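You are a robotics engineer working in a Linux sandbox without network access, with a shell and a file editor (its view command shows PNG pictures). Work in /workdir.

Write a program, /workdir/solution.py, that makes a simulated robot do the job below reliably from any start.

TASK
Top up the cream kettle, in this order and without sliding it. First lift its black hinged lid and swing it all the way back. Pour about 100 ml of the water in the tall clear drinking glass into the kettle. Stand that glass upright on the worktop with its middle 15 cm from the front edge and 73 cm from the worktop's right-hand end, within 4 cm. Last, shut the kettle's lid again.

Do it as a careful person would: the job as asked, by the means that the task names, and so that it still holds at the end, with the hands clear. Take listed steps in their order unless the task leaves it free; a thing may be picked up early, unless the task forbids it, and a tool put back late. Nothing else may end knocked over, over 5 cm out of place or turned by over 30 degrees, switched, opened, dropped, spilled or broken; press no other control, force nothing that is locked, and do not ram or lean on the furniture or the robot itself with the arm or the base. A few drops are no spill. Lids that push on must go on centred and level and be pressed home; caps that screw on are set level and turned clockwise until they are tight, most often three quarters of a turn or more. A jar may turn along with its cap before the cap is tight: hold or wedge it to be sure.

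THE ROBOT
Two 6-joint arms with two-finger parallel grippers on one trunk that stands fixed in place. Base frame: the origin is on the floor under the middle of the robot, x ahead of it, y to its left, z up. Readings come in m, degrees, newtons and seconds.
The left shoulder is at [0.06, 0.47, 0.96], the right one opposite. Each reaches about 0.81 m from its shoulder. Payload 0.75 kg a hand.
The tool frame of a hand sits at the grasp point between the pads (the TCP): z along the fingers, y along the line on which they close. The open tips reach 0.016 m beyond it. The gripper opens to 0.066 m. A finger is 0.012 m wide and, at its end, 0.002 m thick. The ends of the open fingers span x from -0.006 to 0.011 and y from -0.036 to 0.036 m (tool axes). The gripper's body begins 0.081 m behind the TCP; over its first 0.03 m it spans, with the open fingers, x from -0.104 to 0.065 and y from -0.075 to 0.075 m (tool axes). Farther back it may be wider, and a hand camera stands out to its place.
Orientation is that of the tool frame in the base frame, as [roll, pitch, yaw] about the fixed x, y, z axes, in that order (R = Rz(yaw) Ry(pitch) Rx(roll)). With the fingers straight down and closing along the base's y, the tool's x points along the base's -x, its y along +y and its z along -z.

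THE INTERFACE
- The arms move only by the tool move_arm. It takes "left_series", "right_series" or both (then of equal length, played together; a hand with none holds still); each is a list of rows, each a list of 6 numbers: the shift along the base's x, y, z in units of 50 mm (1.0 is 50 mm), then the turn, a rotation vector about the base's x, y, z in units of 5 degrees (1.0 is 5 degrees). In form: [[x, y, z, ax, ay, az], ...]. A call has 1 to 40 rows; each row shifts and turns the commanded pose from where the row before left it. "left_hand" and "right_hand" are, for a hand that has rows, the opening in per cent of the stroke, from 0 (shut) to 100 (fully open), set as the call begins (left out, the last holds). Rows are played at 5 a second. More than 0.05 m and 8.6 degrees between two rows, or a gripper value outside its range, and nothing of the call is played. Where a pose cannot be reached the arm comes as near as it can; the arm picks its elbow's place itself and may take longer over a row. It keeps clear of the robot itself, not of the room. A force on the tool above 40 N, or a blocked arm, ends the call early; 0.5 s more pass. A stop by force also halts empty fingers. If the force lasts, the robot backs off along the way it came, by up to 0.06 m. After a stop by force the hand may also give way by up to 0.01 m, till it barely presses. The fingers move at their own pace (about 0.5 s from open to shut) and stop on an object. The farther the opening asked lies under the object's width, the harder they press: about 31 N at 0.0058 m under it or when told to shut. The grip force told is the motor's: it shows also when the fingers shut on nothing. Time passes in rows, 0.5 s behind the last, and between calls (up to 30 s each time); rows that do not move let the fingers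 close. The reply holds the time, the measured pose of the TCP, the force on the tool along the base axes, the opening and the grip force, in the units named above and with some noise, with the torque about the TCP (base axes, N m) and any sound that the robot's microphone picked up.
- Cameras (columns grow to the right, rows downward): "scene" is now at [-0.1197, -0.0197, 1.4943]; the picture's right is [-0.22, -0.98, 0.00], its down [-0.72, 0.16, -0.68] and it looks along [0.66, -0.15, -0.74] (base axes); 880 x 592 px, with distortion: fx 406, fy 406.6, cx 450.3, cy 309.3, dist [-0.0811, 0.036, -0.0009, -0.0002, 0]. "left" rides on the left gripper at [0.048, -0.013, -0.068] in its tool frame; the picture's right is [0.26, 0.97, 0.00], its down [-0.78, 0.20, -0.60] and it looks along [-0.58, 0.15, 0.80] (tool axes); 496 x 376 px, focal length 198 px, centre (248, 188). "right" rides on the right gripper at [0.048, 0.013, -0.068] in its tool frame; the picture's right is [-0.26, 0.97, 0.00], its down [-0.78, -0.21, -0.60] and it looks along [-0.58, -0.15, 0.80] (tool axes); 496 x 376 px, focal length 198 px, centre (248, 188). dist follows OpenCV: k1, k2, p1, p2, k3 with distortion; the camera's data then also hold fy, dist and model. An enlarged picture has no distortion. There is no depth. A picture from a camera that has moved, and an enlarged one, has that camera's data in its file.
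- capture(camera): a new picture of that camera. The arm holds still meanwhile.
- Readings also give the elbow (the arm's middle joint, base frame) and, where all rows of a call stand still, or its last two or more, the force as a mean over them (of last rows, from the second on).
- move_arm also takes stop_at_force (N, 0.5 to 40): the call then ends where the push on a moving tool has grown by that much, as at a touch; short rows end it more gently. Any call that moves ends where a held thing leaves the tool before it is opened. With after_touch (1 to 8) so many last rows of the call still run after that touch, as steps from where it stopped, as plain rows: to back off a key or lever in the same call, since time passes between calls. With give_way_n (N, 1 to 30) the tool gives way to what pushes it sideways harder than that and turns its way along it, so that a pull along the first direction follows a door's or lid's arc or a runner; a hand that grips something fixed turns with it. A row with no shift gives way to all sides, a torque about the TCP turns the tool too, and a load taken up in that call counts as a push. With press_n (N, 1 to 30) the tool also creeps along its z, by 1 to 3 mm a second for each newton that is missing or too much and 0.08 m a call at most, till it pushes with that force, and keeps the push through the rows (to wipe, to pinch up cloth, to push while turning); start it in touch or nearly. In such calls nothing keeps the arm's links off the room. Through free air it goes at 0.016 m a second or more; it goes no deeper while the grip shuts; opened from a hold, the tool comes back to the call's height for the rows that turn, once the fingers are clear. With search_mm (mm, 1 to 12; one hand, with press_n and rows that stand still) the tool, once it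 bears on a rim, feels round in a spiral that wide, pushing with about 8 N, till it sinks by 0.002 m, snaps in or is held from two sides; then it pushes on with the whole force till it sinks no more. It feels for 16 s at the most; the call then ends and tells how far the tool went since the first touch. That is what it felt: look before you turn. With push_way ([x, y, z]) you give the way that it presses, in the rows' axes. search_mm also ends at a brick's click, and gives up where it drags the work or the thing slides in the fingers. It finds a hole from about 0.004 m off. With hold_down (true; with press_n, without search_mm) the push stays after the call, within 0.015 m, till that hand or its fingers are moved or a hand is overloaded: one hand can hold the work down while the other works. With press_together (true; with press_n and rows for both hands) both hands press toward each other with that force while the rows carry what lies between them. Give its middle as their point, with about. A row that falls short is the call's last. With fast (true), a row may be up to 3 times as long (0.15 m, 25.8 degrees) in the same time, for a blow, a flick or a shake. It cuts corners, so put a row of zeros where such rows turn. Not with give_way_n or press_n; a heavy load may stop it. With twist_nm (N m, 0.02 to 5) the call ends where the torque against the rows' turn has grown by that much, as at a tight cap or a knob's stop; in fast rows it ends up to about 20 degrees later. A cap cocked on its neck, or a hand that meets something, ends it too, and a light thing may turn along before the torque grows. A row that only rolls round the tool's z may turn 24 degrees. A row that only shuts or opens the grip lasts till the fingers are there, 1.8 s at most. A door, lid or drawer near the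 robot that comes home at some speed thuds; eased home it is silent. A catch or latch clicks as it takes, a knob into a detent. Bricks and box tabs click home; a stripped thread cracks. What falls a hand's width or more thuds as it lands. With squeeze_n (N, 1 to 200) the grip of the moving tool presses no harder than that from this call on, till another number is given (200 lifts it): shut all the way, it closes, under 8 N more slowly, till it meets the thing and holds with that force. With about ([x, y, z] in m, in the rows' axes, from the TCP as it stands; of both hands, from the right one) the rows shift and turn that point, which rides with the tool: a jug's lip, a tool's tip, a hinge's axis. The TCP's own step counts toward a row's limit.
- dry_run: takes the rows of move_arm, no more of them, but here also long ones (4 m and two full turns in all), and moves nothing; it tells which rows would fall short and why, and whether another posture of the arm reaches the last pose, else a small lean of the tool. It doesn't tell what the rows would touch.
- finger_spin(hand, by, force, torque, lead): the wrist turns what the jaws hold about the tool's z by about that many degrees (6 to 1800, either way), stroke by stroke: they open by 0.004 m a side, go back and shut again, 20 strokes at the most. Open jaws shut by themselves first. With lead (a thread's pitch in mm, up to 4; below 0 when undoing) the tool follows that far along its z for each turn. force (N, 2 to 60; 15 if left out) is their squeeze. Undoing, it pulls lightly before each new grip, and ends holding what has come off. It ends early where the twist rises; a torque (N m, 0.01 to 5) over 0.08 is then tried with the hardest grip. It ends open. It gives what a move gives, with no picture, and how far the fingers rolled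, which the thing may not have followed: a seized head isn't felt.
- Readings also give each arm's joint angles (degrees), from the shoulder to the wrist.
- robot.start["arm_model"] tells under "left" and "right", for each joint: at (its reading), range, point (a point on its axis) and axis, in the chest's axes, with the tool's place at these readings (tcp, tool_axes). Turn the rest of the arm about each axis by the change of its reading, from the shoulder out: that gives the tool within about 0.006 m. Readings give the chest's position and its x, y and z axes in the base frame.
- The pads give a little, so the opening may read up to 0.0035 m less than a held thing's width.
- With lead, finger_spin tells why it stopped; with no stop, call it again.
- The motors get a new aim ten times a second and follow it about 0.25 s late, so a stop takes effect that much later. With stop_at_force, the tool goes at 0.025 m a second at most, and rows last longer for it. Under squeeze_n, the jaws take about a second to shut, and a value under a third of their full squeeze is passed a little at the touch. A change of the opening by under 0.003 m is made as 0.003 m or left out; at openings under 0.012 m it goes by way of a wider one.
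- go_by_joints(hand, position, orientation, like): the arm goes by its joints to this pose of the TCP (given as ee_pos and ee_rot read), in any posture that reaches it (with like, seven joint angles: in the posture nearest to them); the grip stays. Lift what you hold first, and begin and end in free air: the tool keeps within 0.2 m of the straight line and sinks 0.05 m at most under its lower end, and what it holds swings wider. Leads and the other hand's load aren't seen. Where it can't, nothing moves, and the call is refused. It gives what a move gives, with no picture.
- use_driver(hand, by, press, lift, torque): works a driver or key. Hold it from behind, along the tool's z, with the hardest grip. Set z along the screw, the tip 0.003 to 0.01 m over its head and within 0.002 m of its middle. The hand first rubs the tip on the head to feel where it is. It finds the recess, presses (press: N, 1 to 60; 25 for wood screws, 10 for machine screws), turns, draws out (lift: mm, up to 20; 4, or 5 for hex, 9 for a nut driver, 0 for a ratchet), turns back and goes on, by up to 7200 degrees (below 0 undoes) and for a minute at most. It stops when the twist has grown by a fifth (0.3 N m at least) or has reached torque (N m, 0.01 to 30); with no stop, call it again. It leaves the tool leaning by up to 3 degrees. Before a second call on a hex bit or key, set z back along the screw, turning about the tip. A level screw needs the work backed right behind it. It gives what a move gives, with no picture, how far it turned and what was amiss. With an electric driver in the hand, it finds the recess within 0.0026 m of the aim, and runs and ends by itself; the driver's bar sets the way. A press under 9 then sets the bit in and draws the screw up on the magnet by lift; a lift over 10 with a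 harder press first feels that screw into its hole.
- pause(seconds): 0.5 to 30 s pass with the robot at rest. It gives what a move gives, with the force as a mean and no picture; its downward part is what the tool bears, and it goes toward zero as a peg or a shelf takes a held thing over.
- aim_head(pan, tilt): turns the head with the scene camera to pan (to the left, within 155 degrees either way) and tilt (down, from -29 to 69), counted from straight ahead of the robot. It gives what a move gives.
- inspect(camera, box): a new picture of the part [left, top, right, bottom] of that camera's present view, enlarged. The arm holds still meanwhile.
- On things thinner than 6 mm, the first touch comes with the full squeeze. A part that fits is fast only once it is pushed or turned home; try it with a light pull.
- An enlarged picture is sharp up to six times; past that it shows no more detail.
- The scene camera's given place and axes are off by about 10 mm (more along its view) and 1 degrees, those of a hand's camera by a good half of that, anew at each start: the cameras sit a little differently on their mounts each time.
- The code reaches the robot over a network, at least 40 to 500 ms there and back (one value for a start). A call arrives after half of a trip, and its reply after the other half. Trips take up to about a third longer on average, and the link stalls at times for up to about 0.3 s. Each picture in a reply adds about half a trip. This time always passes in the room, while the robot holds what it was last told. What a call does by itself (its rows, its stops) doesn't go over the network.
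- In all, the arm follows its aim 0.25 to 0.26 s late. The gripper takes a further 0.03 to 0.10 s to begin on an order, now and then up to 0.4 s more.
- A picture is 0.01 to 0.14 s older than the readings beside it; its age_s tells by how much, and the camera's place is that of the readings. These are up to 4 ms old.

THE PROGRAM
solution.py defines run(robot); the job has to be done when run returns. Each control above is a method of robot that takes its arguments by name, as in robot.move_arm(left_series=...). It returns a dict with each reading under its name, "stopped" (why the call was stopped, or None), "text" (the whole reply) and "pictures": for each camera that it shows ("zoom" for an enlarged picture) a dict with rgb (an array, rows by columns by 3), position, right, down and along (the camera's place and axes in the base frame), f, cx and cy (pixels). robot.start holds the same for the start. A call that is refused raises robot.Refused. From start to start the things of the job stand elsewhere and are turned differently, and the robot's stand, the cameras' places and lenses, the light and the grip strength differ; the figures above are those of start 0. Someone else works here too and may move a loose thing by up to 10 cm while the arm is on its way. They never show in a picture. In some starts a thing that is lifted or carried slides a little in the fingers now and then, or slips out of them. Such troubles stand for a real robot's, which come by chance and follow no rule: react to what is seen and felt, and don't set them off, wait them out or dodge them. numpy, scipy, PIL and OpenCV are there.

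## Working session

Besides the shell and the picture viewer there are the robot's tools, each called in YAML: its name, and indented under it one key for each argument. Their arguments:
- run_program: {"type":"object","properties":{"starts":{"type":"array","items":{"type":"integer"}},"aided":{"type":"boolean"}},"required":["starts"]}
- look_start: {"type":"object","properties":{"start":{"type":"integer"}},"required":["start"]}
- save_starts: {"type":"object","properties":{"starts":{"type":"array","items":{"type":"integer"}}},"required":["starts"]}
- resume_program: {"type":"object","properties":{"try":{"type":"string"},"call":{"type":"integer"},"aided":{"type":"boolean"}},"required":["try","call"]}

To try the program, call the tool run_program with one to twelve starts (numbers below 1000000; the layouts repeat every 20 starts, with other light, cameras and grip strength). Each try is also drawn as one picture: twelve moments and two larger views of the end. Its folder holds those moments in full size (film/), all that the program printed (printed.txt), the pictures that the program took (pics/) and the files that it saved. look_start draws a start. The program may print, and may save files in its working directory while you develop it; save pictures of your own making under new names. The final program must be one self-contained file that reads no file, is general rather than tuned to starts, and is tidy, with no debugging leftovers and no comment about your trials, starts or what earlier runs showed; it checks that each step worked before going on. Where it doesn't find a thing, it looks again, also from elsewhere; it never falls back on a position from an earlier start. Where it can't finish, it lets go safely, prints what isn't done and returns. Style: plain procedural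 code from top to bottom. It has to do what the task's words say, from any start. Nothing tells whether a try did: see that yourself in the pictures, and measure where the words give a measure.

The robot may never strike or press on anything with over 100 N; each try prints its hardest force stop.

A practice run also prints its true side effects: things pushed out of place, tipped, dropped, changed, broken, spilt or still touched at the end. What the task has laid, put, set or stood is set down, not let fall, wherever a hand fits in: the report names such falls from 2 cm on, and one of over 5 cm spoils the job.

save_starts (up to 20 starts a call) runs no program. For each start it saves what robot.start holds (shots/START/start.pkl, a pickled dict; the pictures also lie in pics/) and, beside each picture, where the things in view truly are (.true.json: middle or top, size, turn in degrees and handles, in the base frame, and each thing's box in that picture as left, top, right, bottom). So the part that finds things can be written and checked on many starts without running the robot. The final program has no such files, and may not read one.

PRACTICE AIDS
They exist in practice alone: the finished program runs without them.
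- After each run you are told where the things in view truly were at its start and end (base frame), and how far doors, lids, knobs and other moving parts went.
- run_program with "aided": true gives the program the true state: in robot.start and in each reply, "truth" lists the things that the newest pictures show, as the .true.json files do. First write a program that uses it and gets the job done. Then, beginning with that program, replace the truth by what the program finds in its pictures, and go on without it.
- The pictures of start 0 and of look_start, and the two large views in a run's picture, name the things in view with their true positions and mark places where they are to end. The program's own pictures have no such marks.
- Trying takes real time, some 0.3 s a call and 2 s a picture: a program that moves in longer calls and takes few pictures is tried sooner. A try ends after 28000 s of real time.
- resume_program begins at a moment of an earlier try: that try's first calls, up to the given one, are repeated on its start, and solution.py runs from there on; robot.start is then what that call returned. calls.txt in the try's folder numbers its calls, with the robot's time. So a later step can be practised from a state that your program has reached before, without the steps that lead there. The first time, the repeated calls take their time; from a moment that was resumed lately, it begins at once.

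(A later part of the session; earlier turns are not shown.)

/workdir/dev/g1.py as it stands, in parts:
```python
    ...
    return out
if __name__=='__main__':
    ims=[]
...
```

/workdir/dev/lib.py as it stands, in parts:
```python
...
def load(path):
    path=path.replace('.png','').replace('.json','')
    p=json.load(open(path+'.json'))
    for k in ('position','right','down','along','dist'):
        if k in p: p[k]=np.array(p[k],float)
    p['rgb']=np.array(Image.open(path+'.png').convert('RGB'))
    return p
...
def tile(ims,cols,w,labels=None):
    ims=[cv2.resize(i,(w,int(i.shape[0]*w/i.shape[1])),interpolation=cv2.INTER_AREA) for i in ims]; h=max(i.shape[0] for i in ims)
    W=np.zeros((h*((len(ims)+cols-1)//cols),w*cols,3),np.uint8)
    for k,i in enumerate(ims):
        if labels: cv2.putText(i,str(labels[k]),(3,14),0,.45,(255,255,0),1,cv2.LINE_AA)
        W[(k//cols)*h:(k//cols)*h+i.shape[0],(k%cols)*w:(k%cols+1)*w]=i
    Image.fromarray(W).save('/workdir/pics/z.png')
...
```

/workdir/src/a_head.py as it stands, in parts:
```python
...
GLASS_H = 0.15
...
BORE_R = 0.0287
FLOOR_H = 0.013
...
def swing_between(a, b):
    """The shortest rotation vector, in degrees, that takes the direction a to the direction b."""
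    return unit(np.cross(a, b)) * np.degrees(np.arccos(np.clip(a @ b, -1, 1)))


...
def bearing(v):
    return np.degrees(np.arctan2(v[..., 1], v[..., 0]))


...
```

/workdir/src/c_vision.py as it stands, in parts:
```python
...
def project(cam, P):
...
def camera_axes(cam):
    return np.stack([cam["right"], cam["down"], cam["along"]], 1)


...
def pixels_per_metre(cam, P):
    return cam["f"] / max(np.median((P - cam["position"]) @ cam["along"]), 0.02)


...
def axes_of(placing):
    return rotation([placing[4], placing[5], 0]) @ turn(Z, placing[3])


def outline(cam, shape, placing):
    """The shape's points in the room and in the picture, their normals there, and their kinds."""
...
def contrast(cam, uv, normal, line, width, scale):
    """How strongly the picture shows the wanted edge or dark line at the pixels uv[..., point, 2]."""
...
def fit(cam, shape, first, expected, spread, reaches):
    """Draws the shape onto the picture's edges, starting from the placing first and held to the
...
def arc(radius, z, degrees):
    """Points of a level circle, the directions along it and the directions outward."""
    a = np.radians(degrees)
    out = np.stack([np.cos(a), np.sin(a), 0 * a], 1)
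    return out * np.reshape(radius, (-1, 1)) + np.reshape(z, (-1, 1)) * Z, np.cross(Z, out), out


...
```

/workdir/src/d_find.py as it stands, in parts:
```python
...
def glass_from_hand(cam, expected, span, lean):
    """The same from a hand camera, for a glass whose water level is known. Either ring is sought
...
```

```bash
cd /workdir && cat dev/lib.py dev/h1.py dev/lg.sh dev/sheet.py; ls runs/022_start92; cat runs/022_start92/log.txt | cut -c1-220
```

```text
import sys,json,time,glob,os,pickle
from PIL import Image
for _f in sorted(glob.glob('/workdir/src/[a-e]_*.py')): exec(compile(open(_f).read(),_f,'exec'))
np.set_printoptions(suppress=True,precision=4,linewidth=200)
def load(path):
    path=path.replace('.png','').replace('.json','')
    p=json.load(open(path+'.json'))
    for k in ('position','right','down','along','dist'):
        if k in p: p[k]=np.array(p[k],float)
    p['rgb']=np.array(Image.open(path+'.png').convert('RGB'))
    return p
def show(cam,shape,x,ok=None,im=None,crop=None,size=1.3):
    if im is None: im=np.clip(255*(cam['rgb']/255)**0.7,0,255).astype(np.uint8)
    P,uv,n,shows,line=outline(cam,shape,x)
    for k,a in enumerate(uv):
        if not shows[k] or not np.all(np.abs(a)<5000): continue
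        c=(255,255,0) if ok is None else (0,0,255) if np.isnan(ok[k]) else (0,255,0) if ok[k] else (255,0,0)
        cv2.circle(im,tuple(np.round(a*16).astype(int)),int(size*16),c,-1,cv2.LINE_AA,4)
    if crop:
        c=(uv.min(0)+uv.max(0))/2; h=(uv.max(0)-uv.min(0)).max()*crop/2
        im=cv2.warpAffine(im,np.array([[200/h,0,200-c[0]*200/h],[0,200/h,200-c[1]*200/h]]),(400,400))
    return im
def tile(ims,cols,w,labels=None):
    ims=[cv2.resize(i,(w,int(i.shape[0]*w/i.shape[1])),interpolation=cv2.INTER_AREA) for i in ims]; h=max(i.shape[0] for i in ims)
    W=np.zeros((h*((len(ims)+cols-1)//cols),w*cols,3),np.uint8)
    for k,i in enumerate(ims):
        if labels: cv2.putText(i,str(labels[k]),(3,14),0,.45,(255,255,0),1,cv2.LINE_AA)
        W[(k//cols)*h:(k//cols)*h+i.shape[0],(k%cols)*w:(k%cols+1)*w]=i
    Image.fromarray(W).save('/workdir/pics/z.png')
def room_of(T):
    g=lambda n:[t for t in T if t['name']==n][0]
    top=g('deep worktop')['top']
    return dict(kettle=np.r_[g('kettle lid')['centre'][:2],.91]-.004*turn(Z,g('kettle')['yaw'])[:,0],yaw=g('kettle')['yaw'],glass=np.r_[g('tall glass')['centre'][:2],.91],edge=top[0]-.38,end=top[1]-.7,lid=0,troubles=0)
def true_room(s): return room_of(json.load(open(f'/workdir/shots/{s%20}/pics/000_scene.true.json'))['things'])
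def dbg(*a,pic=None): print('   ',*[round(float(v),2) if isinstance(v,(float,np.floating)) else v for v in a])
exec(open('dev/lib.py').read())
hand='right'
st=sorted(glob.glob('runs/020_start83/pics/*right.png')); print(st[:2])
mount=hand_mount(hand,load('shots/3/pics/000_right.png')) if 0 else None
c=pickle.load(open('runs/020_start83/d37.pkl','rb'))[0]
raw=[load(f) for f in st]; raw=min(raw,key=lambda r:np.abs(r['rgb'].astype(int)-c['rgb']).mean())
place,axes=nominal_mount(hand); R=camera_axes(raw)@axes.T; tcp=raw['position']-R@place
mount=(R.T@(c['position']-tcp),R.T@camera_axes(c)); print(mount[0]-place)
ims=[]
for f in sorted(glob.glob('runs/021_start83/d*.pkl')):
    pic=pickle.load(open(f,'rb'))[0]; cam=from_hand(hand,pic,mount)
    R=camera_axes(pic)@axes.T; tcp=pic['position']-R@place
    h=side_hold(); A=R@h[1]; rim=tcp+R@h[0]+A[:,2]*GLASS_H
    exp=np.r_[rim,0,swing_between(Z,A[:,2])[:2],.1155]
    t=time.time(); x,s,s2=glass_in_fingers(cam,exp)
    print(f[-7:-4],(A.T@(x[:3]-rim)*1000).round(1),(A.T@swing_between(A[:,2],axes_of(x)[:,2])).round(1),x[6].round(4),round(s,2),round(s2,2),round(time.time()-t,1))
    ims.append(show(cam,glass_shape,x,fit(cam,glass_shape,x,x,[1e-5]*7,(.001,))[1],size=1.8))
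tile(ims[::2],5,360)
#!/bin/bash
# compact log
grep -v -e mount -e corner -e 'arm error' runs/$1/log.txt | sed -E -e 's/ +/ /g' -e 's/\[ /[/g' -e 's/([0-9]\.[0-9]{3})[0-9]+/\1/g' | cut -c1-${2:-170}
import sys,glob
from PIL import Image, ImageDraw
# usage: sheet.py cols width files...
cols=int(sys.argv[1]); w=int(sys.argv[2]); fs=sys.argv[3:]
ims=[Image.open(f).convert('RGB') for f in fs]
ims=[im.resize((w,int(im.height*w/im.width)),Image.LANCZOS) for im in ims]
h=max(im.height for im in ims)
W=Image.new('RGB',(cols*w,h*((len(ims)+cols-1)//cols)))
for i,im in enumerate(ims):
    ImageDraw.Draw(im).text((3,3),'/'.join(fs[i].split('/')[-3::2]),fill=(255,255,0))
    W.paste(im,((i%cols)*w,(i//cols)*h))
W.save('/workdir/pics/z.png')
calls.txt
d01.pkl
d01_kettle.jpg
d02.pkl
d02_glass.jpg
d03.pkl
d03_knob_look.jpg
d04.pkl
d04_knob_look.jpg
d05.pkl
d05_knob_look.jpg
d06.pkl
d06_knob_look.jpg
d07.pkl
d07_kettle.jpg
d08.pkl
d08_glass.jpg
d09.pkl
d09_glass_look.jpg
d10.pkl
d10_glass_look.jpg
d11.pkl
d11_glass_look.jpg
d12.pkl
d12_in_fingers.jpg
d13.pkl
d13_held.jpg
d14.pkl
d14_in_fingers.jpg
d15.pkl
d15_in_fingers.jpg
d16.pkl
d16_in_fingers.jpg
d17.pkl
d17_TROUBLE.jpg
d18.pkl
d18_in_fingers.jpg
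d19.pkl
d19_in_fingers.jpg
d20.pkl
d20_held.jpg
d21.pkl
d21_held.jpg
d22.pkl
d22_kettle.jpg
d23.pkl
d23_glass.jpg
d24.pkl
d24_glass_look.jpg
d25.pkl
d25_glass_look.jpg
d26.pkl
d26_glass_look.jpg
d27.pkl
d27_in_fingers.jpg
d28.pkl
d28_held.jpg
d29.pkl
d29_in_fingers.jpg
d30.pkl
d30_in_fingers.jpg
d31.pkl
d31_held.jpg
d32.pkl
d32_kettle_check.jpg
d33.pkl
d33_pouring.jpg
d34.pkl
d34_in_fingers.jpg
d35.pkl
d35_in_fingers.jpg
d36.pkl
d36_in_fingers.jpg
d37.pkl
d37_held.jpg
d38.pkl
d38_held.jpg
d39.pkl
d39_kettle.jpg
d40.pkl
d40_glass.jpg
d41.pkl
d41_glass_look.jpg
d42.pkl
d42_glass_look.jpg
d43.pkl
d43_glass_look.jpg
d44.pkl
d44_in_fingers.jpg
d45.pkl
d45_held.jpg
d46.pkl
d46_in_fingers.jpg
d47.pkl
d47_in_fingers.jpg
d48.pkl
d48_in_fingers.jpg
d49.pkl
d49_in_fingers.jpg
d50.pkl
d50_in_fingers.jpg
d51.pkl
d51_in_fingers.jpg
d52.pkl
d52_held.jpg
d53.pkl
d53_held.jpg
d54.pkl
d54_kettle.jpg
d55.pkl
d55_glass.jpg
d56.pkl
d56_glass_look.jpg
d57.pkl
d57_glass_look.jpg
d58.pkl
d58_glass_look.jpg
d59.pkl
d59_in_fingers.jpg
d60.pkl
d60_held.jpg
d61.pkl
d61_in_fingers.jpg
d62.pkl
d62_in_fingers.jpg
d63.pkl
d63_held.jpg
d64.pkl
d64_held.jpg
d65.pkl
d65_kettle.jpg
d66.pkl
d66_glass.jpg
d67.pkl
d67_kettle_check.jpg
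d68.pkl
d68_kettle.jpg
d69.pkl
d69_glass.jpg
film
film.png
log.txt
moves.txt
pics
printed.txt
solution.py
[6] corner ((0.3410000000000002), (-0.5799999999999997)) head [-0.0039 -0.0048 -0.0126 -0.2397  0.573   0.5603]
[6] mount left [(([0.004 , 0.0014, 0.0039]), 0.99)]
[6] mount right [(([-0.0061, -0.0023,  0.0128]), 0.96)]
[8] d01 kettle [ 0.4896 -0.0907  1.1043 79.666   0.0933  0.3891  0.    ] 0.852
[10] d02 glass [ 0.5265 -0.3495  1.0596  0.0001 -0.0406 -0.167   0.0613] 0.958 0.938 195.83
[10] STEP poured 0.0 lid 0 to goal [ 0.0355 -0.4995  0.    ]
[14] d03 knob look left 45.0 0.54 [-0.0007  0.0082 -0.0004] [-0.6244  1.2852  0.0003] [  55.7   21.    79.5 -139.1   21.7   -1.8]
[16] d04 knob look left 30.0 0.753 [-0.0016  0.0077  0.0012] [-0.3548  1.2953 -0.7884] [  57.    21.3   73.5 -105.4   14.9  -47.7]
[18] d05 knob look left 15.0 0.874 [-0.0027  0.0071  0.0022] [-0.7545  1.1939 -0.8633] [  57.7   22.5   67.6  -59.9   17.7 -104.4]
[20] d06 knob look left 0.0 0.805 [-0.0036  0.0054  0.0018] [-0.7937  1.2649 -0.6321] [  59.5   26.1   60.   -43.4   27.9 -133. ]
[20] arm error [ 0.1079  0.3748 -0.1545 -2.1483  0.4008  0.6091  0.0013 -0.0062 -0.0004 -0.3435 -0.0044  0.4289] [([0.1, 0.1, 0. ]), ([0. , 0.3, 0.1]), ([-0.1, -0.3, -0.2])]
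[25] knob grip 0.021 [-0.712  -0.6843  0.321 ] [-38.5397  16.       0.002 ]
[43] d07 kettle [ 0.4896 -0.0885  1.1053 80.3229 -0.2196  0.0514 82.4908] 0.811
[45] d08 glass [ 0.5265 -0.3495  1.0596  0.0001 -0.035  -0.1639  0.0613] 0.958 0.938 195.835
[45] STEP poured -0.005 lid 82 to goal [ 0.0355 -0.4995  0.    ]
[45] carry plan ('right', 1, 1) 16.406 pour 16.406 [ 0.536 -0.35   0.91 ] 18.831 18.831
[47] REFUSED [  0.1 -19.2  90.7   0.  109.1   0.2] [   5.      -40.      110.     -102.5837  -64.266  -104.9797]
[52] d09 glass look right 0.792 0.729 [ 0.0055 -0.0084  0.0056] [ 4.0943  2.9909 -0.0002] 0.062
[56] d10 glass look right 0.0 0.729 [ 0.0066 -0.0074  0.004 ] [ 4.2662  2.6431 -0.0007] 0.061
[57] d11 glass look right 0.0 0.75 [ 0.0067 -0.0075  0.0037] [ 4.5092  2.6048 -0.0008] 0.061
[59] at glass [0.0004 0.0001 0.0006] [-15.1, 4.2, 0.4]
[60] glass grip 0.061 33.3
[61] d12 in fingers right 0.0 0.927 [-1.5887 -4.6008  2.8505  0.      0.7054  0.0439 -0.3107] 0.061
[62] d13 held right [ 1.5178 -2.251   0.    ] [0. 0.] 1.0
[63] pour plan 18.287 [75.6118 -0.7527 -7.801   0.0156  0.0012  0.0474  0.048   0.08    0.0561]
[63] carry [[0.18, -0.35, 0.01], [0.19, -0.32, 0.03], [0.19, -0.3, 0.03], [0.2, -0.28, 0.03], [0.2, -0.27, 0.05], [0.21, -0.25, 0.07], [0.21, -0.23, 0.11], [0.22, -0.21, 0.14]]
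[65] d14 in fingers right 0.0 0.881 [-0.4187  0.4282 -0.5847  0.      0.008   0.0015  0.2844] 0.061
[67] d15 in fingers right 0.25 0.542 [  3.4717   3.0441 -56.1119   0.0001   3.1677   5.534    0.2029] 0.061
[69] d16 in fingers right 0.447 0.521 [ -5.0272   4.0011 -66.5485  -0.0002   5.08     2.005   -0.159 ] 0.061
[70] d17 TROUBLE the glass has slid in the fingers
[71] d18 in fingers right 0.432 0.521 [ 0.6147  0.3442 -0.7643 -0.     -0.0007 -0.1209 -0.4718] 0.061
[71] carry [[0.21, -0.19, 0.09], [0.21, -0.19, 0.08], [0.21, -0.19, 0.07], [0.21, -0.2, 0.06], [0.21, -0.2, 0.06], [0.21, -0.21, 0.05], [0.21, -0.21, 0.04], [0.21, -0.22, 0.03]]
[73] d19 in fingers right 0.472 0.5 [ 0.1875  1.0021  1.0127 -0.      0.0166 -0.063   0.1196] 0.061
[74] d20 held right [ 9.1491 -1.1355 14.7721] [0.3386 0.0706] 0.391
[76] d21 held right [12.5991 -1.027  19.6504] [ 0.1901 -0.0104] 0.308
[77] near [ 0.0005 -0.      0.0058] [3.1, 0.3, 2.4]
[78] down [-0.0002 -0.0004 -0.0129] [3.3, 0.4, 2.1]
[83] d22 kettle [ 0.4895 -0.0884  1.1053 80.3012 -0.2221  0.0541 82.485 ] 0.811
[85] d23 glass [ 0.577  -0.2628  1.0599  0.      0.008  -0.0693  0.0615] 0.958 0.917 195.34
[85] STEP poured 0.49 lid 82 to goal [ 0.086  -0.4128  0.    ]
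[85] carry plan ('right', 1, 1) 16.854 pour 16.854 [ 0.576 -0.27   0.91 ] 18.891 18.891
[88] d24 glass look right 0.562 0.542 [ 0.008  -0.0071  0.0057] [1.9828 4.4017 0.    ] 0.061
[91] d25 glass look right 0.0 0.75 [ 0.0083 -0.0056  0.0059] [2.2188 4.2032 0.0001] 0.061
[92] d26 glass look right 0.0 0.75 [ 0.0083 -0.0056  0.0058] [2.4823 4.1659 0.0002] 0.062
[93] at glass [-0.0001  0.0002 -0.0011] [-16.2, -1.3, 1.1]
[94] glass grip 0.061 33.2
[95] d27 in fingers right 0.405 0.542 [ -1.3619   4.1342 -62.6783  -0.0001   5.6772   4.7103   0.2287] 0.061
[96] d28 held right [ 3.3388 -0.5517  0.    ] [-0. -0.] 0.966
[97] pour plan 18.261 [ 77.994   -0.5592 -11.0849   0.0089   0.0024   0.0492   0.0516   0.0631   0.0819]
[97] carry [[0.24, -0.26, 0.01], [0.24, -0.25, 0.02], [0.23, -0.24, 0.03], [0.23, -0.24, 0.04], [0.23, -0.23, 0.06], [0.22, -0.22, 0.08], [0.22, -0.21, 0.12], [0.22, -0.2, 0.16]]
[99] d29 in fingers right 0.591 0.521 [-2.0036  1.6834 -5.7719 -0.0002  0.9672 -0.279  -0.5433] 0.061
[101] d30 in fingers right 0.37 0.542 [-0.0742  0.246  -1.0224  0.      0.0514 -0.0345  0.0827] 0.061
[102] d31 held right [ 2.2995 -0.5121  5.9256] [-0.8402  0.4083] 0.756
[103] d32 kettle check [-0.     -0.     -0.0007 -0.045  -0.2285  0.0581  0.4229] 0.816 0.667
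[106] d33 pouring 76.999
[107] tilt 76.999 reached 77.173 
[109] d34 in fingers right 0.438 0.25 [ -2.9531  -2.3079 -63.3612   0.0001   0.7691  21.6509   0.2444] 0.061
[109] carry plan ('right', 1, 1) 4.549 pour -inf [ 0.576 -0.27   0.91 ] 18.891 18.891
[109] carry [[0.22, -0.2, 0.19], [0.22, -0.22, 0.17], [0.22, -0.22, 0.15], [0.23, -0.22, 0.15], [0.23, -0.23, 0.14], [0.23, -0.23, 0.13], [0.23, -0.24, 0.11], [0.23, -0.26, 0.06]]
[111] d35 in fingers right 0.208 0.25 [ -7.0789   2.9616 -68.886   -0.       6.8857  19.8191   0.0566] 0.061
[113] d36 in fingers right 0.458 0.083 [ -3.8089   0.5506 -41.4443  -0.      -3.9061   4.5981   0.0063] 0.061
[114] d37 held right [-0.4479 -0.2772 -0.6691] [-0.8298  0.383 ] 0.8
[116] d38 held right [ 0.2806 -0.2398  0.4609] [0.292  0.0609] 0.852
[117] near [-0.0024  0.0006  0.003 ] [3.1, -2.7, 2.6]
[118] STOPPED move_arm stopped in row 4 (right hand): the force on the tool changed by as much as was asked; the commanded pose now lies on the row's line, as far along as the tool got
[118] down [-0.0012  0.0009  0.0001] [7.5, -1.4, 1.9]
[123] d39 kettle [ 0.4896 -0.0885  1.1053 80.3828 -0.1939  0.0464 82.4152] 0.811
[125] d40 glass [ 0.5752 -0.2686  1.0594  0.0001  0.0445 -0.0013  0.1028] 0.958 0.938 88.598
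[125] STEP poured 107.232 lid 82 to goal [ 0.0842 -0.4186  0.    ]
[125] carry plan ('right', -1, 0) 10.542 pour -inf [0.416 0.05  0.91 ] 15.201 17.681
[129] d41 glass look right 0.667 0.688 [ 0.0019 -0.0109 -0.0007] [ 5.8392  1.2538 -0.0001] 0.103
[131] d42 glass look right 0.0 0.938 [ 0.0026 -0.0102  0.0009] [ 5.7978  0.9785 -0.0001] 0.103
[132] d43 glass look right 0.0 0.938 [ 0.0026 -0.0102  0.0006] [ 5.9117  0.7842 -0.    ] 0.103
[134] at glass [-0.0015 -0.0001  0.0007] [12.7, 6.8, -1.4]
[135] glass grip 0.06 33.2
[136] d44 in fingers right 0.275 0.542 [  2.1518   2.3708 -20.773    0.      -0.8409   0.2254  -0.3226] 0.06
[137] d45 held right [-0.8072 -3.0093  0.    ] [ 0. -0.] 0.978
[138] carry [[0.23, -0.27, 0.02], [0.06, -0.24, 0.05], [0.0, -0.2, 0.07], [-0.01, -0.16, 0.07], [-0.0, -0.11, 0.08], [-0.0, -0.05, 0.08], [0.01, 0.0, 0.07], [0.04, 0.04, 0.05]]
[140] d46 in fingers right 0.167 0.604 [ 18.7939   5.7791 -21.6799  -0.0005  -1.9219  11.4837   0.3177] 0.06
[142] d47 in fingers right 0.241 0.604 [ -7.5404   1.3668 -17.6513  -0.       1.2021  -2.7767   0.4782] 0.06
[144] d48 in fingers right 0.143 0.646 [ -9.315   -4.4553 -18.8166  -0.0009   2.2929  -5.4973   0.4507] 0.06
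[146] d49 in fingers right 0.238 0.625 [ 7.964  -1.353  -9.951   0.      1.4141 -0.3883 -0.1676] 0.06
[148] d50 in fingers right 0.207 0.604 [ -1.5513  -1.1701 -17.2031  -0.0003   0.2796  -1.5994  -0.4283] 0.06
[150] d51 in fingers right 0.241 0.625 [ -3.4315   5.0724 -16.747   -0.0003  -0.2094  -1.4714   0.0677] 0.06
[151] d52 held right [-0.0745 -2.8875 -0.4618] [ 0.4073 -1.9654] 1.0
[153] d53 held right [-0.0759  0.0928 -0.1104] [-0.3616 -0.1792] 1.0
[154] near [ 0.0005 -0.0013  0.0059] [-0.2, 4.0, 2.9]
[155] down [ 0.0005 -0.0007 -0.0023] [-0.2, 3.8, 7.9]
[160] d54 kettle [ 0.4896 -0.0886  1.1053 80.5267 -0.1546  0.0343 82.504 ] 0.802
[162] d55 glass [ 0.4133  0.05    1.0591  0.0005  0.0163 -0.2357  0.104 ] 0.833 0.917 85.513
[162] STEP poured 110.317 lid 82.0 to goal [-0.0777 -0.1     0.    ]
[162] carry plan ('left', 1, 0) 18.511 pour -inf [0.491 0.15  0.91 ] 18.891 18.891
[166] d56 glass look left 0.625 0.667 [0.0031 0.0061 0.0078] [-2.1638 -0.1292 -0.0003] 0.104
[168] d57 glass look left 0.417 0.771 [0.0049 0.0039 0.0061] [-2.0584  0.1562 -0.0003] 0.104
[170] d58 glass look left 0.417 0.729 [0.0053 0.0042 0.0059] [-2.2097  0.5059 -0.0002] 0.104
[171] at glass [-0.0005 -0.0003  0.0008] [-15.5, 10.7, 0.9]
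[172] glass grip 0.059 33.1
[173] d59 in fingers left 0.573 0.562 [-0.4443 -0.6007  1.4839 -0.0004  0.8789 -0.0196 -0.2238] 0.059
[174] d60 held left [-0.0083 -1.2009  0.    ] [ 0. -0.] 0.312
[175] carry [[0.07, 0.05, 0.01], [0.07, 0.07, 0.02], [0.08, 0.08, 0.02], [0.09, 0.09, 0.03], [0.1, 0.11, 0.03], [0.1, 0.12, 0.04], [0.12, 0.13, 0.04], [0.14, 0.15, 0.03]]
[177] d61 in fingers left 0.469 0.5 [-0.228  -2.6672  1.5728  0.0019  1.5326  0.4113  0.6754] 0.059
[179] d62 in fingers left 0.312 0.521 [-1.2035  0.4932  1.1527  0.0002 -0.0134  0.0629  0.7088] 0.059
[180] d63 held left [ 0.3888 -1.7061 -0.087 ] [ 0.7898 -0.8492] 0.96
[182] d64 held left [-0.2159  0.0245 -0.3392] [0.4004 0.1616] 0.923
[183] near [0.0001 0.0004 0.0036] [0.8, -1.0, 1.2]
[184] STOPPED move_arm stopped in row 8 (left hand): the force on the tool changed by as much as was asked; the commanded pose now lies on the row's line, as far along as the tool got
[184] down [-0.0007 -0.0016 -0.001 ] [-6.6, 0.8, -1.2]
[189] d65 kettle [ 0.4896 -0.0885  1.1053 80.4114 -0.2036  0.0475 82.4087] 0.802
[191] d66 glass [ 0.4893  0.147   1.0591  0.0001  0.088  -0.0848  0.1035] 0.958 0.917 86.717
[191] STEP poured 109.113 lid 82 to goal [-0.0017 -0.003   0.    ]
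[195] d67 kettle check [-0.0002  0.0003 -0.0005 -0.1232 -0.2388  0.0359  0.2571] 0.816 0.643
[196] shut left [-27.4343   0.       0.018 ] heard: click
[199] d68 kettle [ 0.4915 -0.0893  1.104  81.018   0.0956  0.4021  0.    ] 0.841
[201] d69 glass [ 0.4892  0.1469  1.0593  0.0001  0.0991 -0.0126  0.1034] 0.958 0.875 87.012
[201] STEP poured 108.818 lid 0 to goal [-0.0018 -0.0031  0.    ]
```

```bash
cd /workdir && cat > dev/h2.py <<'EOF'
exec(open('dev/lib.py').read())
ims=[];labs=[]
for f in sys.argv[2:]:
    cam,x,n=pickle.load(open(f,'rb'))
    im=np.clip(255*(cam['rgb']/255)**0.7,0,255).astype(np.uint8)
    ims.append(im); labs.append(f[8:])
tile(ims,int(sys.argv[1]),496,labs)
EOF
python3 dev/h2.py 3 runs/022_start92/d{14,15,27,44,46,61}.pkl; cat runs/022_start92/printed.txt
```

```text
Trying again: the glass has slid in the fingers.
Done: 109 ml poured.
```

View /workdir/pics/z.png

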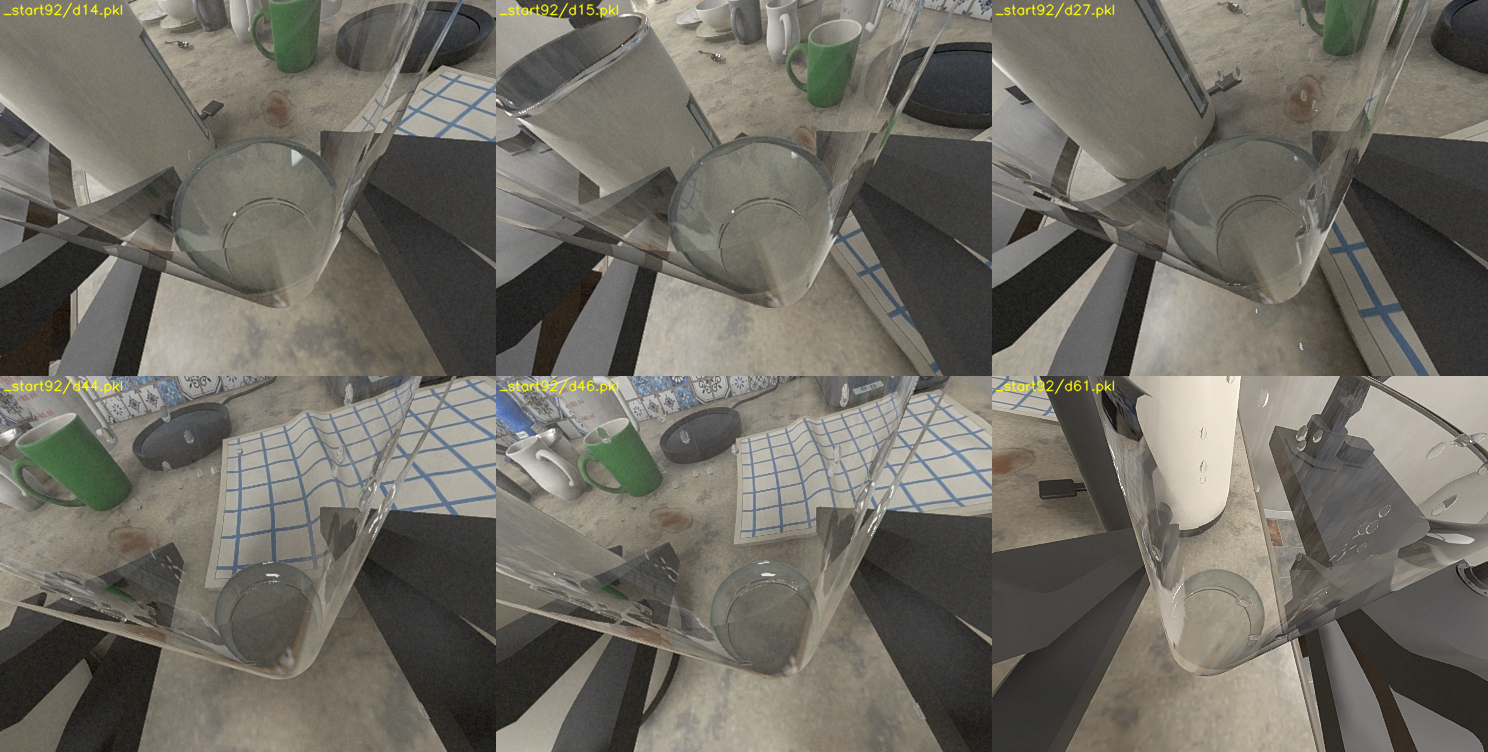

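```bash
cd /workdir && cat > dev/h3.py <<'EOF'
exec(open('dev/lib.py').read())
import re
# collect in-finger pics with good fits; scan floor ring radius/height
fs=[]
for r in sorted(glob.glob('runs/022_start*')):
    for l in open(r+'/log.txt'):
        m=re.match(r'\[\d+\] (d\d+) in fingers (\w+) ([\d.]+) ([\d.]+) \[(.*)\]',l)
        if m and float(m[4])>.6 and np.abs(np.array(m[5].split(),float)[:3]).max()<3: fs.append(f'{r}/{m[1]}.pkl')
print(len(fs))
rs=np.arange(.022,.034,.0005); zs=np.arange(-.004,.024,.001)
acc=np.zeros((2,len(zs),len(rs)))
for f in fs[::2]:
    cam,x,n=pickle.load(open(f,'rb'))
    if x[6]>.09: continue
    for i,z in enumerate(zs):
        for j,r in enumerate(rs):
            def sh(eye,_): return [(*arc(r,z-GLASS_H,bearing(eye)+180+np.linspace(-80,80,25)),True,True)]
            P,uv,nn,shows,line=outline(cam,sh,x)
            c=contrast(cam,uv,nn,line,1,pixels_per_metre(cam,P))
            acc[0,i,j]+=np.nanmean(np.clip(c,0,.25)); acc[1,i,j]+=1
A=acc[0]/acc[1]*100
print('     ',' '.join(f'{r*1000:4.1f}' for r in rs))
for z,a in zip(zs,A): print(f'{z*1000:5.0f}',' '.join(f'{v:4.0f}' for v in a))
EOF
python3 dev/h3.py
```

```text
59
      22.0 22.5 23.0 23.5 24.0 24.5 25.0 25.5 26.0 26.5 27.0 27.5 28.0 28.5 29.0 29.5 30.0 30.5 31.0 31.5 32.0 32.5 33.0 33.5 34.0
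   -4    0    0    0    0    0    0    0    0    0    0    0    0    0    0    0    0    0    0    0    0    0    0    0    0    0
   -3    0    0    0    0    0    0    0    0    0    0    0    0    0    0    0    0    0    0    0    0    0    0    0    0    0
   -2    0    0    0    0    0    0    0    0    0    0    0    0    0    0    0    0    0    0    0    0    0    0    0    0    0
   -1    0    0    0    0    0    0    0    0    0    0    0    0    0    0    0    0    0    0    0    0    0    0    0    0    0
    0    0    0    0    0    0    0    0    0    0    0    0    0    0    0    0    0    0    0    0    0    0    0    0    0    0
    1    0    0    0    0    0    0    0    0    0    0    0    0    0    0    0    0    0    0    0    0    0    0    0    0    0
    2    0    0    0    0    0    0    0    0    0    0    0    0    0    0    0    0    0    0    0    0    0    1    1    0    0
    3    0    0    0    0    0    0    0    0    0    0    0    0    0    0    0    0    0    0    0    0    1    1    1    0    0
    4    0    0    0    0    0    0    0    0    0    0    0    0    0    0    0    0    0    0    0    0    1    1    1    1    0
    5    0    0    0    0    0    0    0    0    0    0    0    0    0    0    0    0    0    0    0    1    1    1    1    1    1
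    6    0    0    0    0    0    0    0    0    0    0    0    0    0    0    0    0    0    0    0    1    1    1    1    1    1
    7    0    0    0    0    0    0    0    0    0    0    0    0    0    0    0    0    0    0    0    1    1    1    1    1    1
    8    0    0    0    0    0    0    0    0    0    0    0    0    0    0    0    0    0    0    0    1    1    1    1    1    1
    9    0    0    0    0    0    0    0    0    0    0    0    0    0    0    0    0    0    0    0    0    1    1    1    1    1
   10    0    0    0    0    0    0    0    0    0    0    0    0    0    0    0    0    0    0    0    0    1    1    1    1    1
   11    0    0    0    0    0    0    0    0    0    0    0    0    0    0    0    0    0    0    0    1    1    1    1    1    1
   12    0    0    0    0    0    0    0    0    0    0    0    0    0    0    0    0    0    0    0    1    1    1    1    1    1
   13    0    0    0    0    0    0    0    0    0    0    0    0    0    0    0    0    0    1    1    1    1    1    1    1    1
   14    0    0    0    0    0    0    0    0    0    0    0    0    0    0    0    0    1    1    1    1    1    1    1    1    1
   15    0    0    0    0    0    0    0    0    0    0    0    0    0    0    0    0    1    1    1    1    1    1    1    1    1
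   16    0    0    0    0    0    0    0    0    0    0    0    0    0    0    0    1    1    1    1    1    1    1    1    1    1
   17    0    0    0    0    0    0    0    0    0    0    0    0    0    0    1    1    1    1    1    1    1    1    1    1    1
   18    0    0    0    0    0    0    0    0    0    0    0    0    0    1    1    1    1    1    1    1    1    1    1    1    1
   19    0    0    0    0    0    0    0    0    0    0    0    0    0    1    1    1    1    1    1    1    1    1    1    2    1
   20    0    0    0    0    0    0    0    0    0    0    0    0    1    1    1    1    1    1    1    1    1    1    2    1    1
   21    0    0    0    0    0    0    0    0    0    0    0    1    1    1    1    1    1    2    1    1    1    2    1    1    1
   22    0    0    0    0    0    0    0    0    0    0    1    1    1    1    1    1    2    1    1    1    2    1    1    2    2
   23    0    0    0    0    0    0    0    0    0    1    1    1    1    1    1    1    1    1    2    2    1    1    2    2    2
```

```bash
cd /workdir && cat > dev/h4.py <<'EOF'
exec(open('dev/lib.py').read())
ims=[]
for f in sys.argv[1:]:
    cam,x,n=pickle.load(open(f,'rb'))
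    im=np.clip(255*(cam['rgb']/255)**0.7,0,255).astype(np.uint8)
    c=project(cam,x[:3]-axes_of(x)[:,2]*.13); k=4
    M=np.array([[k,0,300-c[0]*k],[0,k,300-c[1]*k]]); im=cv2.warpAffine(im,M,(600,600),flags=cv2.INTER_CUBIC)
    for r,z,col in ((BORE_R,GLASS_H-x[6],(0,255,0)),(BORE_R,FLOOR_H,(255,0,0)),(.0305,0,(0,0,255))):
        P=arc(r,z-GLASS_H,np.arange(0,360,15))[0]@axes_of(x).T+x[:3]
        for u in project(cam,P)@M[:,:2].T+M[:,2]: cv2.circle(im,tuple(int(v) for v in u),2,col,-1)
    ims.append(im)
tile(ims,3,500)
EOF
python3 dev/h4.py runs/022_start92/d{14,61}.pkl $(for s in 89 90 91 94; do grep 'in fingers' runs/022_start$s/log.txt | sed -n 2p | awk -v s=$s '{print "runs/022_start" s "/" $2 ".pkl"}'; done)
```

```text
(no output)
```

View /workdir/pics/z.png

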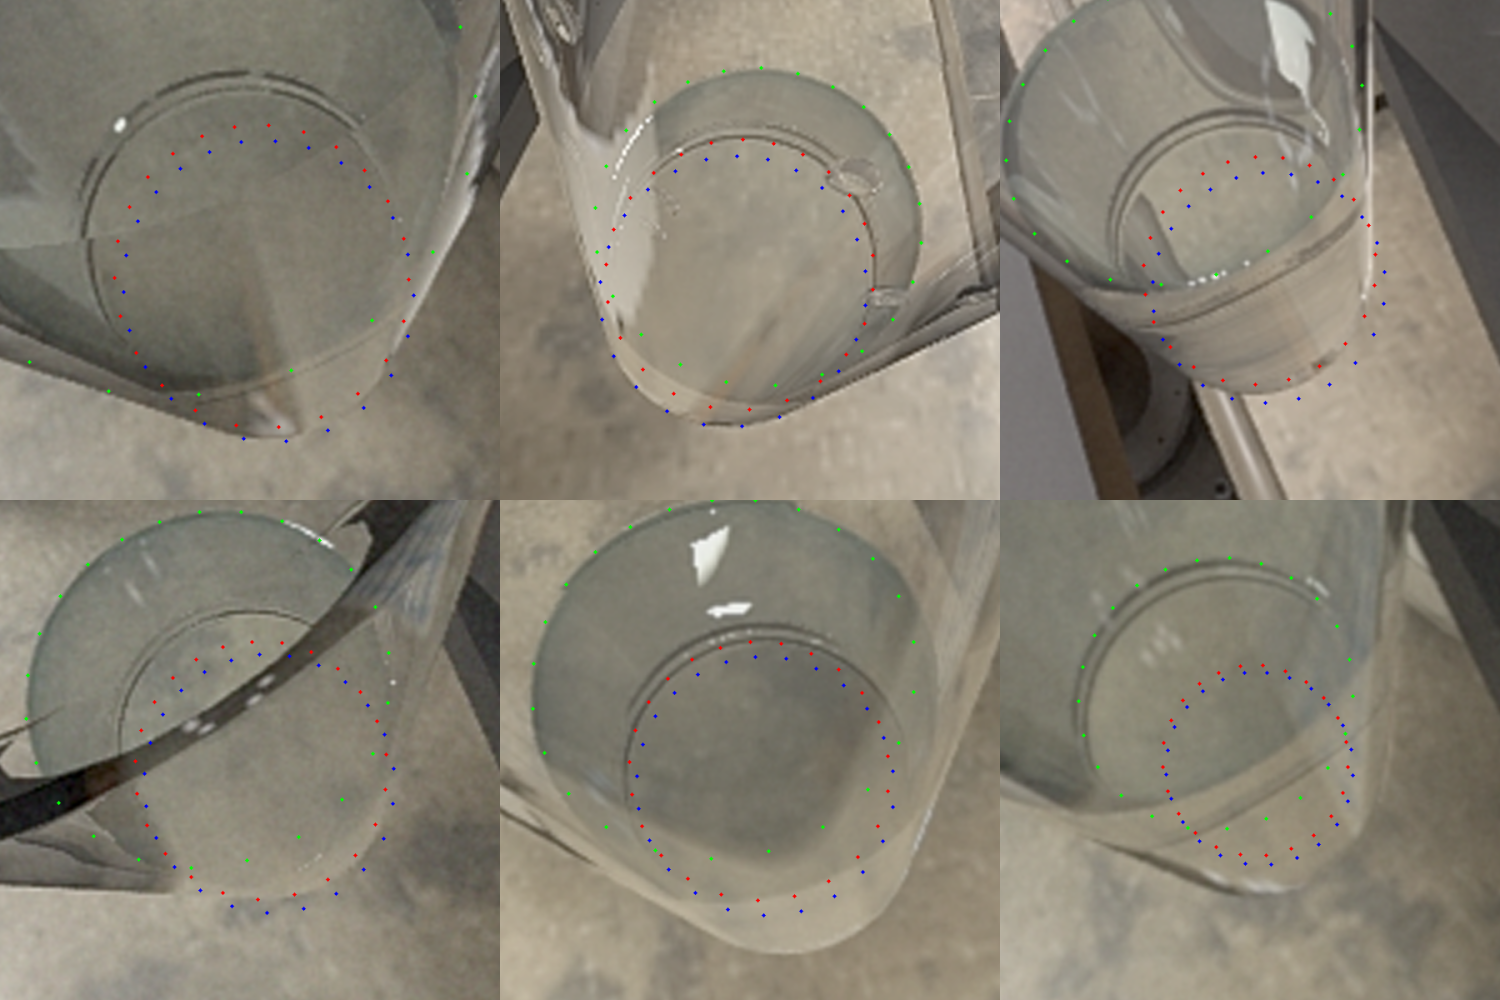

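```bash
cd /workdir && cat > dev/h5.py <<'EOF'
exec(open('dev/lib.py').read())
import re
def episodes(pat):
    out=[]
    for r in sorted(glob.glob(pat)):
        for l in open(r+'/log.txt'):
            if 'glass grip' in l: out.append([])
            m=re.match(r'\[\d+\] (d\d+) in fingers (\w+) ([\d.]+) ([\d.]+) \[(.*)\]',l)
            if m: out[-1].append((f'{r}/{m[1]}.pkl',np.array(m[5].split(),float)/[1000,1000,1000,1,1,1,1000]))
    return [e for e in out if e]
def to_cam(cam,x): A=camera_axes(cam); return A.T@(x[:3]-cam['position']),A.T@axes_of(x)[:,2]
def from_cam(cam,h,depth): A=camera_axes(cam); return np.r_[cam['position']+A@h[0],0,swing_between(Z,A@h[1])[:2],depth]
def replay(ep,decide):
    rows=[]
    for k,(f,d) in enumerate(ep):
        cam,x,n=pickle.load(open(f,'rb')); last=x-d
        if not k: h=h0=to_cam(cam,last)
        last=from_cam(cam,h,last[6]); x,info=decide(cam,last); h=to_cam(cam,x)
        s=-(h[0]-h0[0])@h0[1]*1000; lat=np.linalg.norm((h[0]-h0[0])*1000+s*h0[1]); a=np.linalg.norm(swing_between(h0[1],h[1]))
        rows.append(f'{s:.0f}/{lat:.0f}/{a:.0f}°{info}')
    print(ep[0][0][5:-4],' '.join(rows),flush=True)
if __name__=='__main__' and len(sys.argv)>1 and sys.argv[1]=='tight':
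    def decide(cam,last):
        x,a,b=glass_from_hand(cam,last,.003,.5)
        ok=fit(cam,glass_shape,x,x,[1e-5]*7,(.001,))[1]
        return (x if a+b>.6 else last),f'({a*10:.0f},{b*10:.0f},e{np.nansum(ok-.4):.0f})'
    for ep in episodes('runs/022*'): replay(ep,decide)
EOF
time python3 dev/h5.py tight
```

```text
022_start88/d12 -1/2/1°(6,9,e25) 2/3/1°(5,4,e3) 1/3/1°(3,5,e4) 2/2/0°(3,5,e4) 2/2/1°(2,5,e1) 2/2/0°(1,4,e-6) 2/1/1°(2,6,e1) 2/1/1°(3,2,e-13) 4/3/1°(3,5,e-0) 5/3/1°(3,5,e1)
022_start88/d33 1/1/0°(4,8,e16) 1/1/0°(2,3,e-10) 1/1/1°(3,2,e-11) 1/1/0°(2,2,e-15) 1/1/0°(2,2,e-17) 1/1/0°(3,1,e-14)
022_start88/d49 -0/1/0°(6,7,e22) -0/1/0°(5,7,e17) -0/1/0°(8,9,e33)
022_start88/d61 -1/2/0°(5,7,e17) -1/1/0°(6,9,e25) -1/2/1°(5,8,e21) -1/2/1°(7,9,e27) -1/2/1°(6,9,e28) -1/2/1°(8,9,e30) -1/2/1°(8,8,e30)
022_start89/d12 -0/2/0°(5,7,e17) 1/2/0°(5,8,e24) 0/3/0°(7,7,e25) 0/3/0°(6,7,e18) 0/3/0°(6,4,e4) 1/2/1°(8,6,e25) 1/2/1°(7,7,e23) 1/2/1°(6,7,e22) 0/2/1°(5,8,e27)
022_start89/d32 1/3/0°(4,8,e20) 1/3/0°(4,8,e18) 1/3/1°(4,8,e15) 1/3/1°(5,7,e15) 0/3/1°(5,9,e25) 0/2/1°(5,8,e25) 0/2/2°(6,9,e28) 0/2/1°(6,8,e27)
022_start90/d12 0/0/0°(6,8,e21) 3/2/0°(5,6,e15) 4/2/0°(5,5,e8) 6/3/0°(4,6,e8) 7/3/1°(7,6,e23) 7/3/1°(8,3,e11) 6/4/1°(4,4,e-2) 6/8/1°(6,2,e-4) 7/5/1°(4,3,e-6) 7/4/1°(5,3,e-2)
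022_start90/d33 -1/2/1°(9,6,e22) -2/2/1°(7,5,e14) -0/3/1°(5,6,e10) -0/3/1°(5,6,e13) -0/4/1°(5,5,e7) -0/3/1°(6,5,e11) -1/4/1°(5,7,e14)
022_start91/d12 1/1/0°(2,6,e10) 0/2/0°(1,8,e18) 0/2/0°(1,7,e13) 0/1/0°(1,7,e13) -2/2/0°(1,8,e23) -0/1/0°(1,8,e17)
022_start91/d26 -2/1/1°(2,7,e8) -0/2/0°(7,6,e20) -1/2/1°(6,6,e17) -1/2/1°(6,5,e12) -1/2/0°(6,7,e18) -1/2/0°(5,2,e-3) -1/2/0°(5,2,e-5) -1/1/1°(7,5,e13) -1/1/1°(5,5,e7)
022_start92/d12 -1/1/0°(0,8,e15) -1/3/0°(0,8,e18) -3/3/0°(0,7,e13) -3/3/0°(0,9,e20) -4/3/0°(0,9,e21) -5/3/0°(0,8,e13)
022_start92/d27 -0/1/0°(0,6,e11) -2/1/0°(0,9,e19) -2/2/0°(0,8,e18) -2/2/0°(0,5,e8) -2/2/0°(0,4,e-2) -2/3/0°(0,7,e13)
022_start92/d44 -1/1/0°(0,8,e17) -0/2/0°(0,6,e12) -0/2/0°(0,6,e11) -0/2/0°(0,7,e16) -0/2/0°(0,8,e19) -0/1/0°(0,7,e15) -1/1/0°(0,8,e18)
022_start92/d59 -1/1/0°(5,5,e10) -1/2/1°(4,6,e8) -1/2/0°(3,6,e7)
022_start93/d12 -1/1/0°(7,6,e17) -1/1/0°(7,7,e23) -1/1/1°(6,8,e27) -1/1/1°(6,9,e28) -1/1/1°(6,8,e28) -1/1/0°(7,9,e31)
022_start93/d26 0/2/1°(2,7,e12) 0/1/0°(2,8,e12) -1/1/0°(2,6,e5) -2/1/1°(5,7,e16) -0/1/0°(6,5,e9) 0/1/1°(5,5,e9) 3/1/1°(3,5,e1) 6/2/0°(5,4,e2) 5/1/0°(4,5,e3)
022_start93/d47 -1/1/1°(7,6,e18) -1/1/1°(9,7,e24)
022_start94/d12 -0/1/0°(0,6,e9) 0/1/0°(0,7,e14) -1/2/0°(0,8,e17) -1/1/1°(0,7,e12) 0/2/0°(1,6,e11) 2/2/0°(1,7,e15) 3/3/0°(1,7,e13) 3/2/0°(1,8,e19)
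022_start94/d31 0/2/1°(5,6,e14) 0/3/1°(5,7,e17) 0/2/1°(5,7,e19) 0/3/1°(6,7,e21) 1/2/1°(6,6,e18) 1/2/1°(4,7,e17)
022_start95/d12 -1/1/0°(2,7,e15) -2/2/0°(2,8,e14) -3/2/0°(2,7,e13) -3/2/0°(3,6,e10) -2/1/0°(4,5,e7) -2/1/1°(2,4,e-4) -2/2/0°(3,7,e17) -2/2/0°(2,8,e18)
022_start95/d31 -2/1/0°(7,6,e18) -2/1/0°(7,7,e23) -2/1/0°(7,6,e20) -2/1/0°(6,7,e18) -2/1/0°(6,8,e24)
real	0m21.474s
user	0m20.407s
sys	0m1.839s
```

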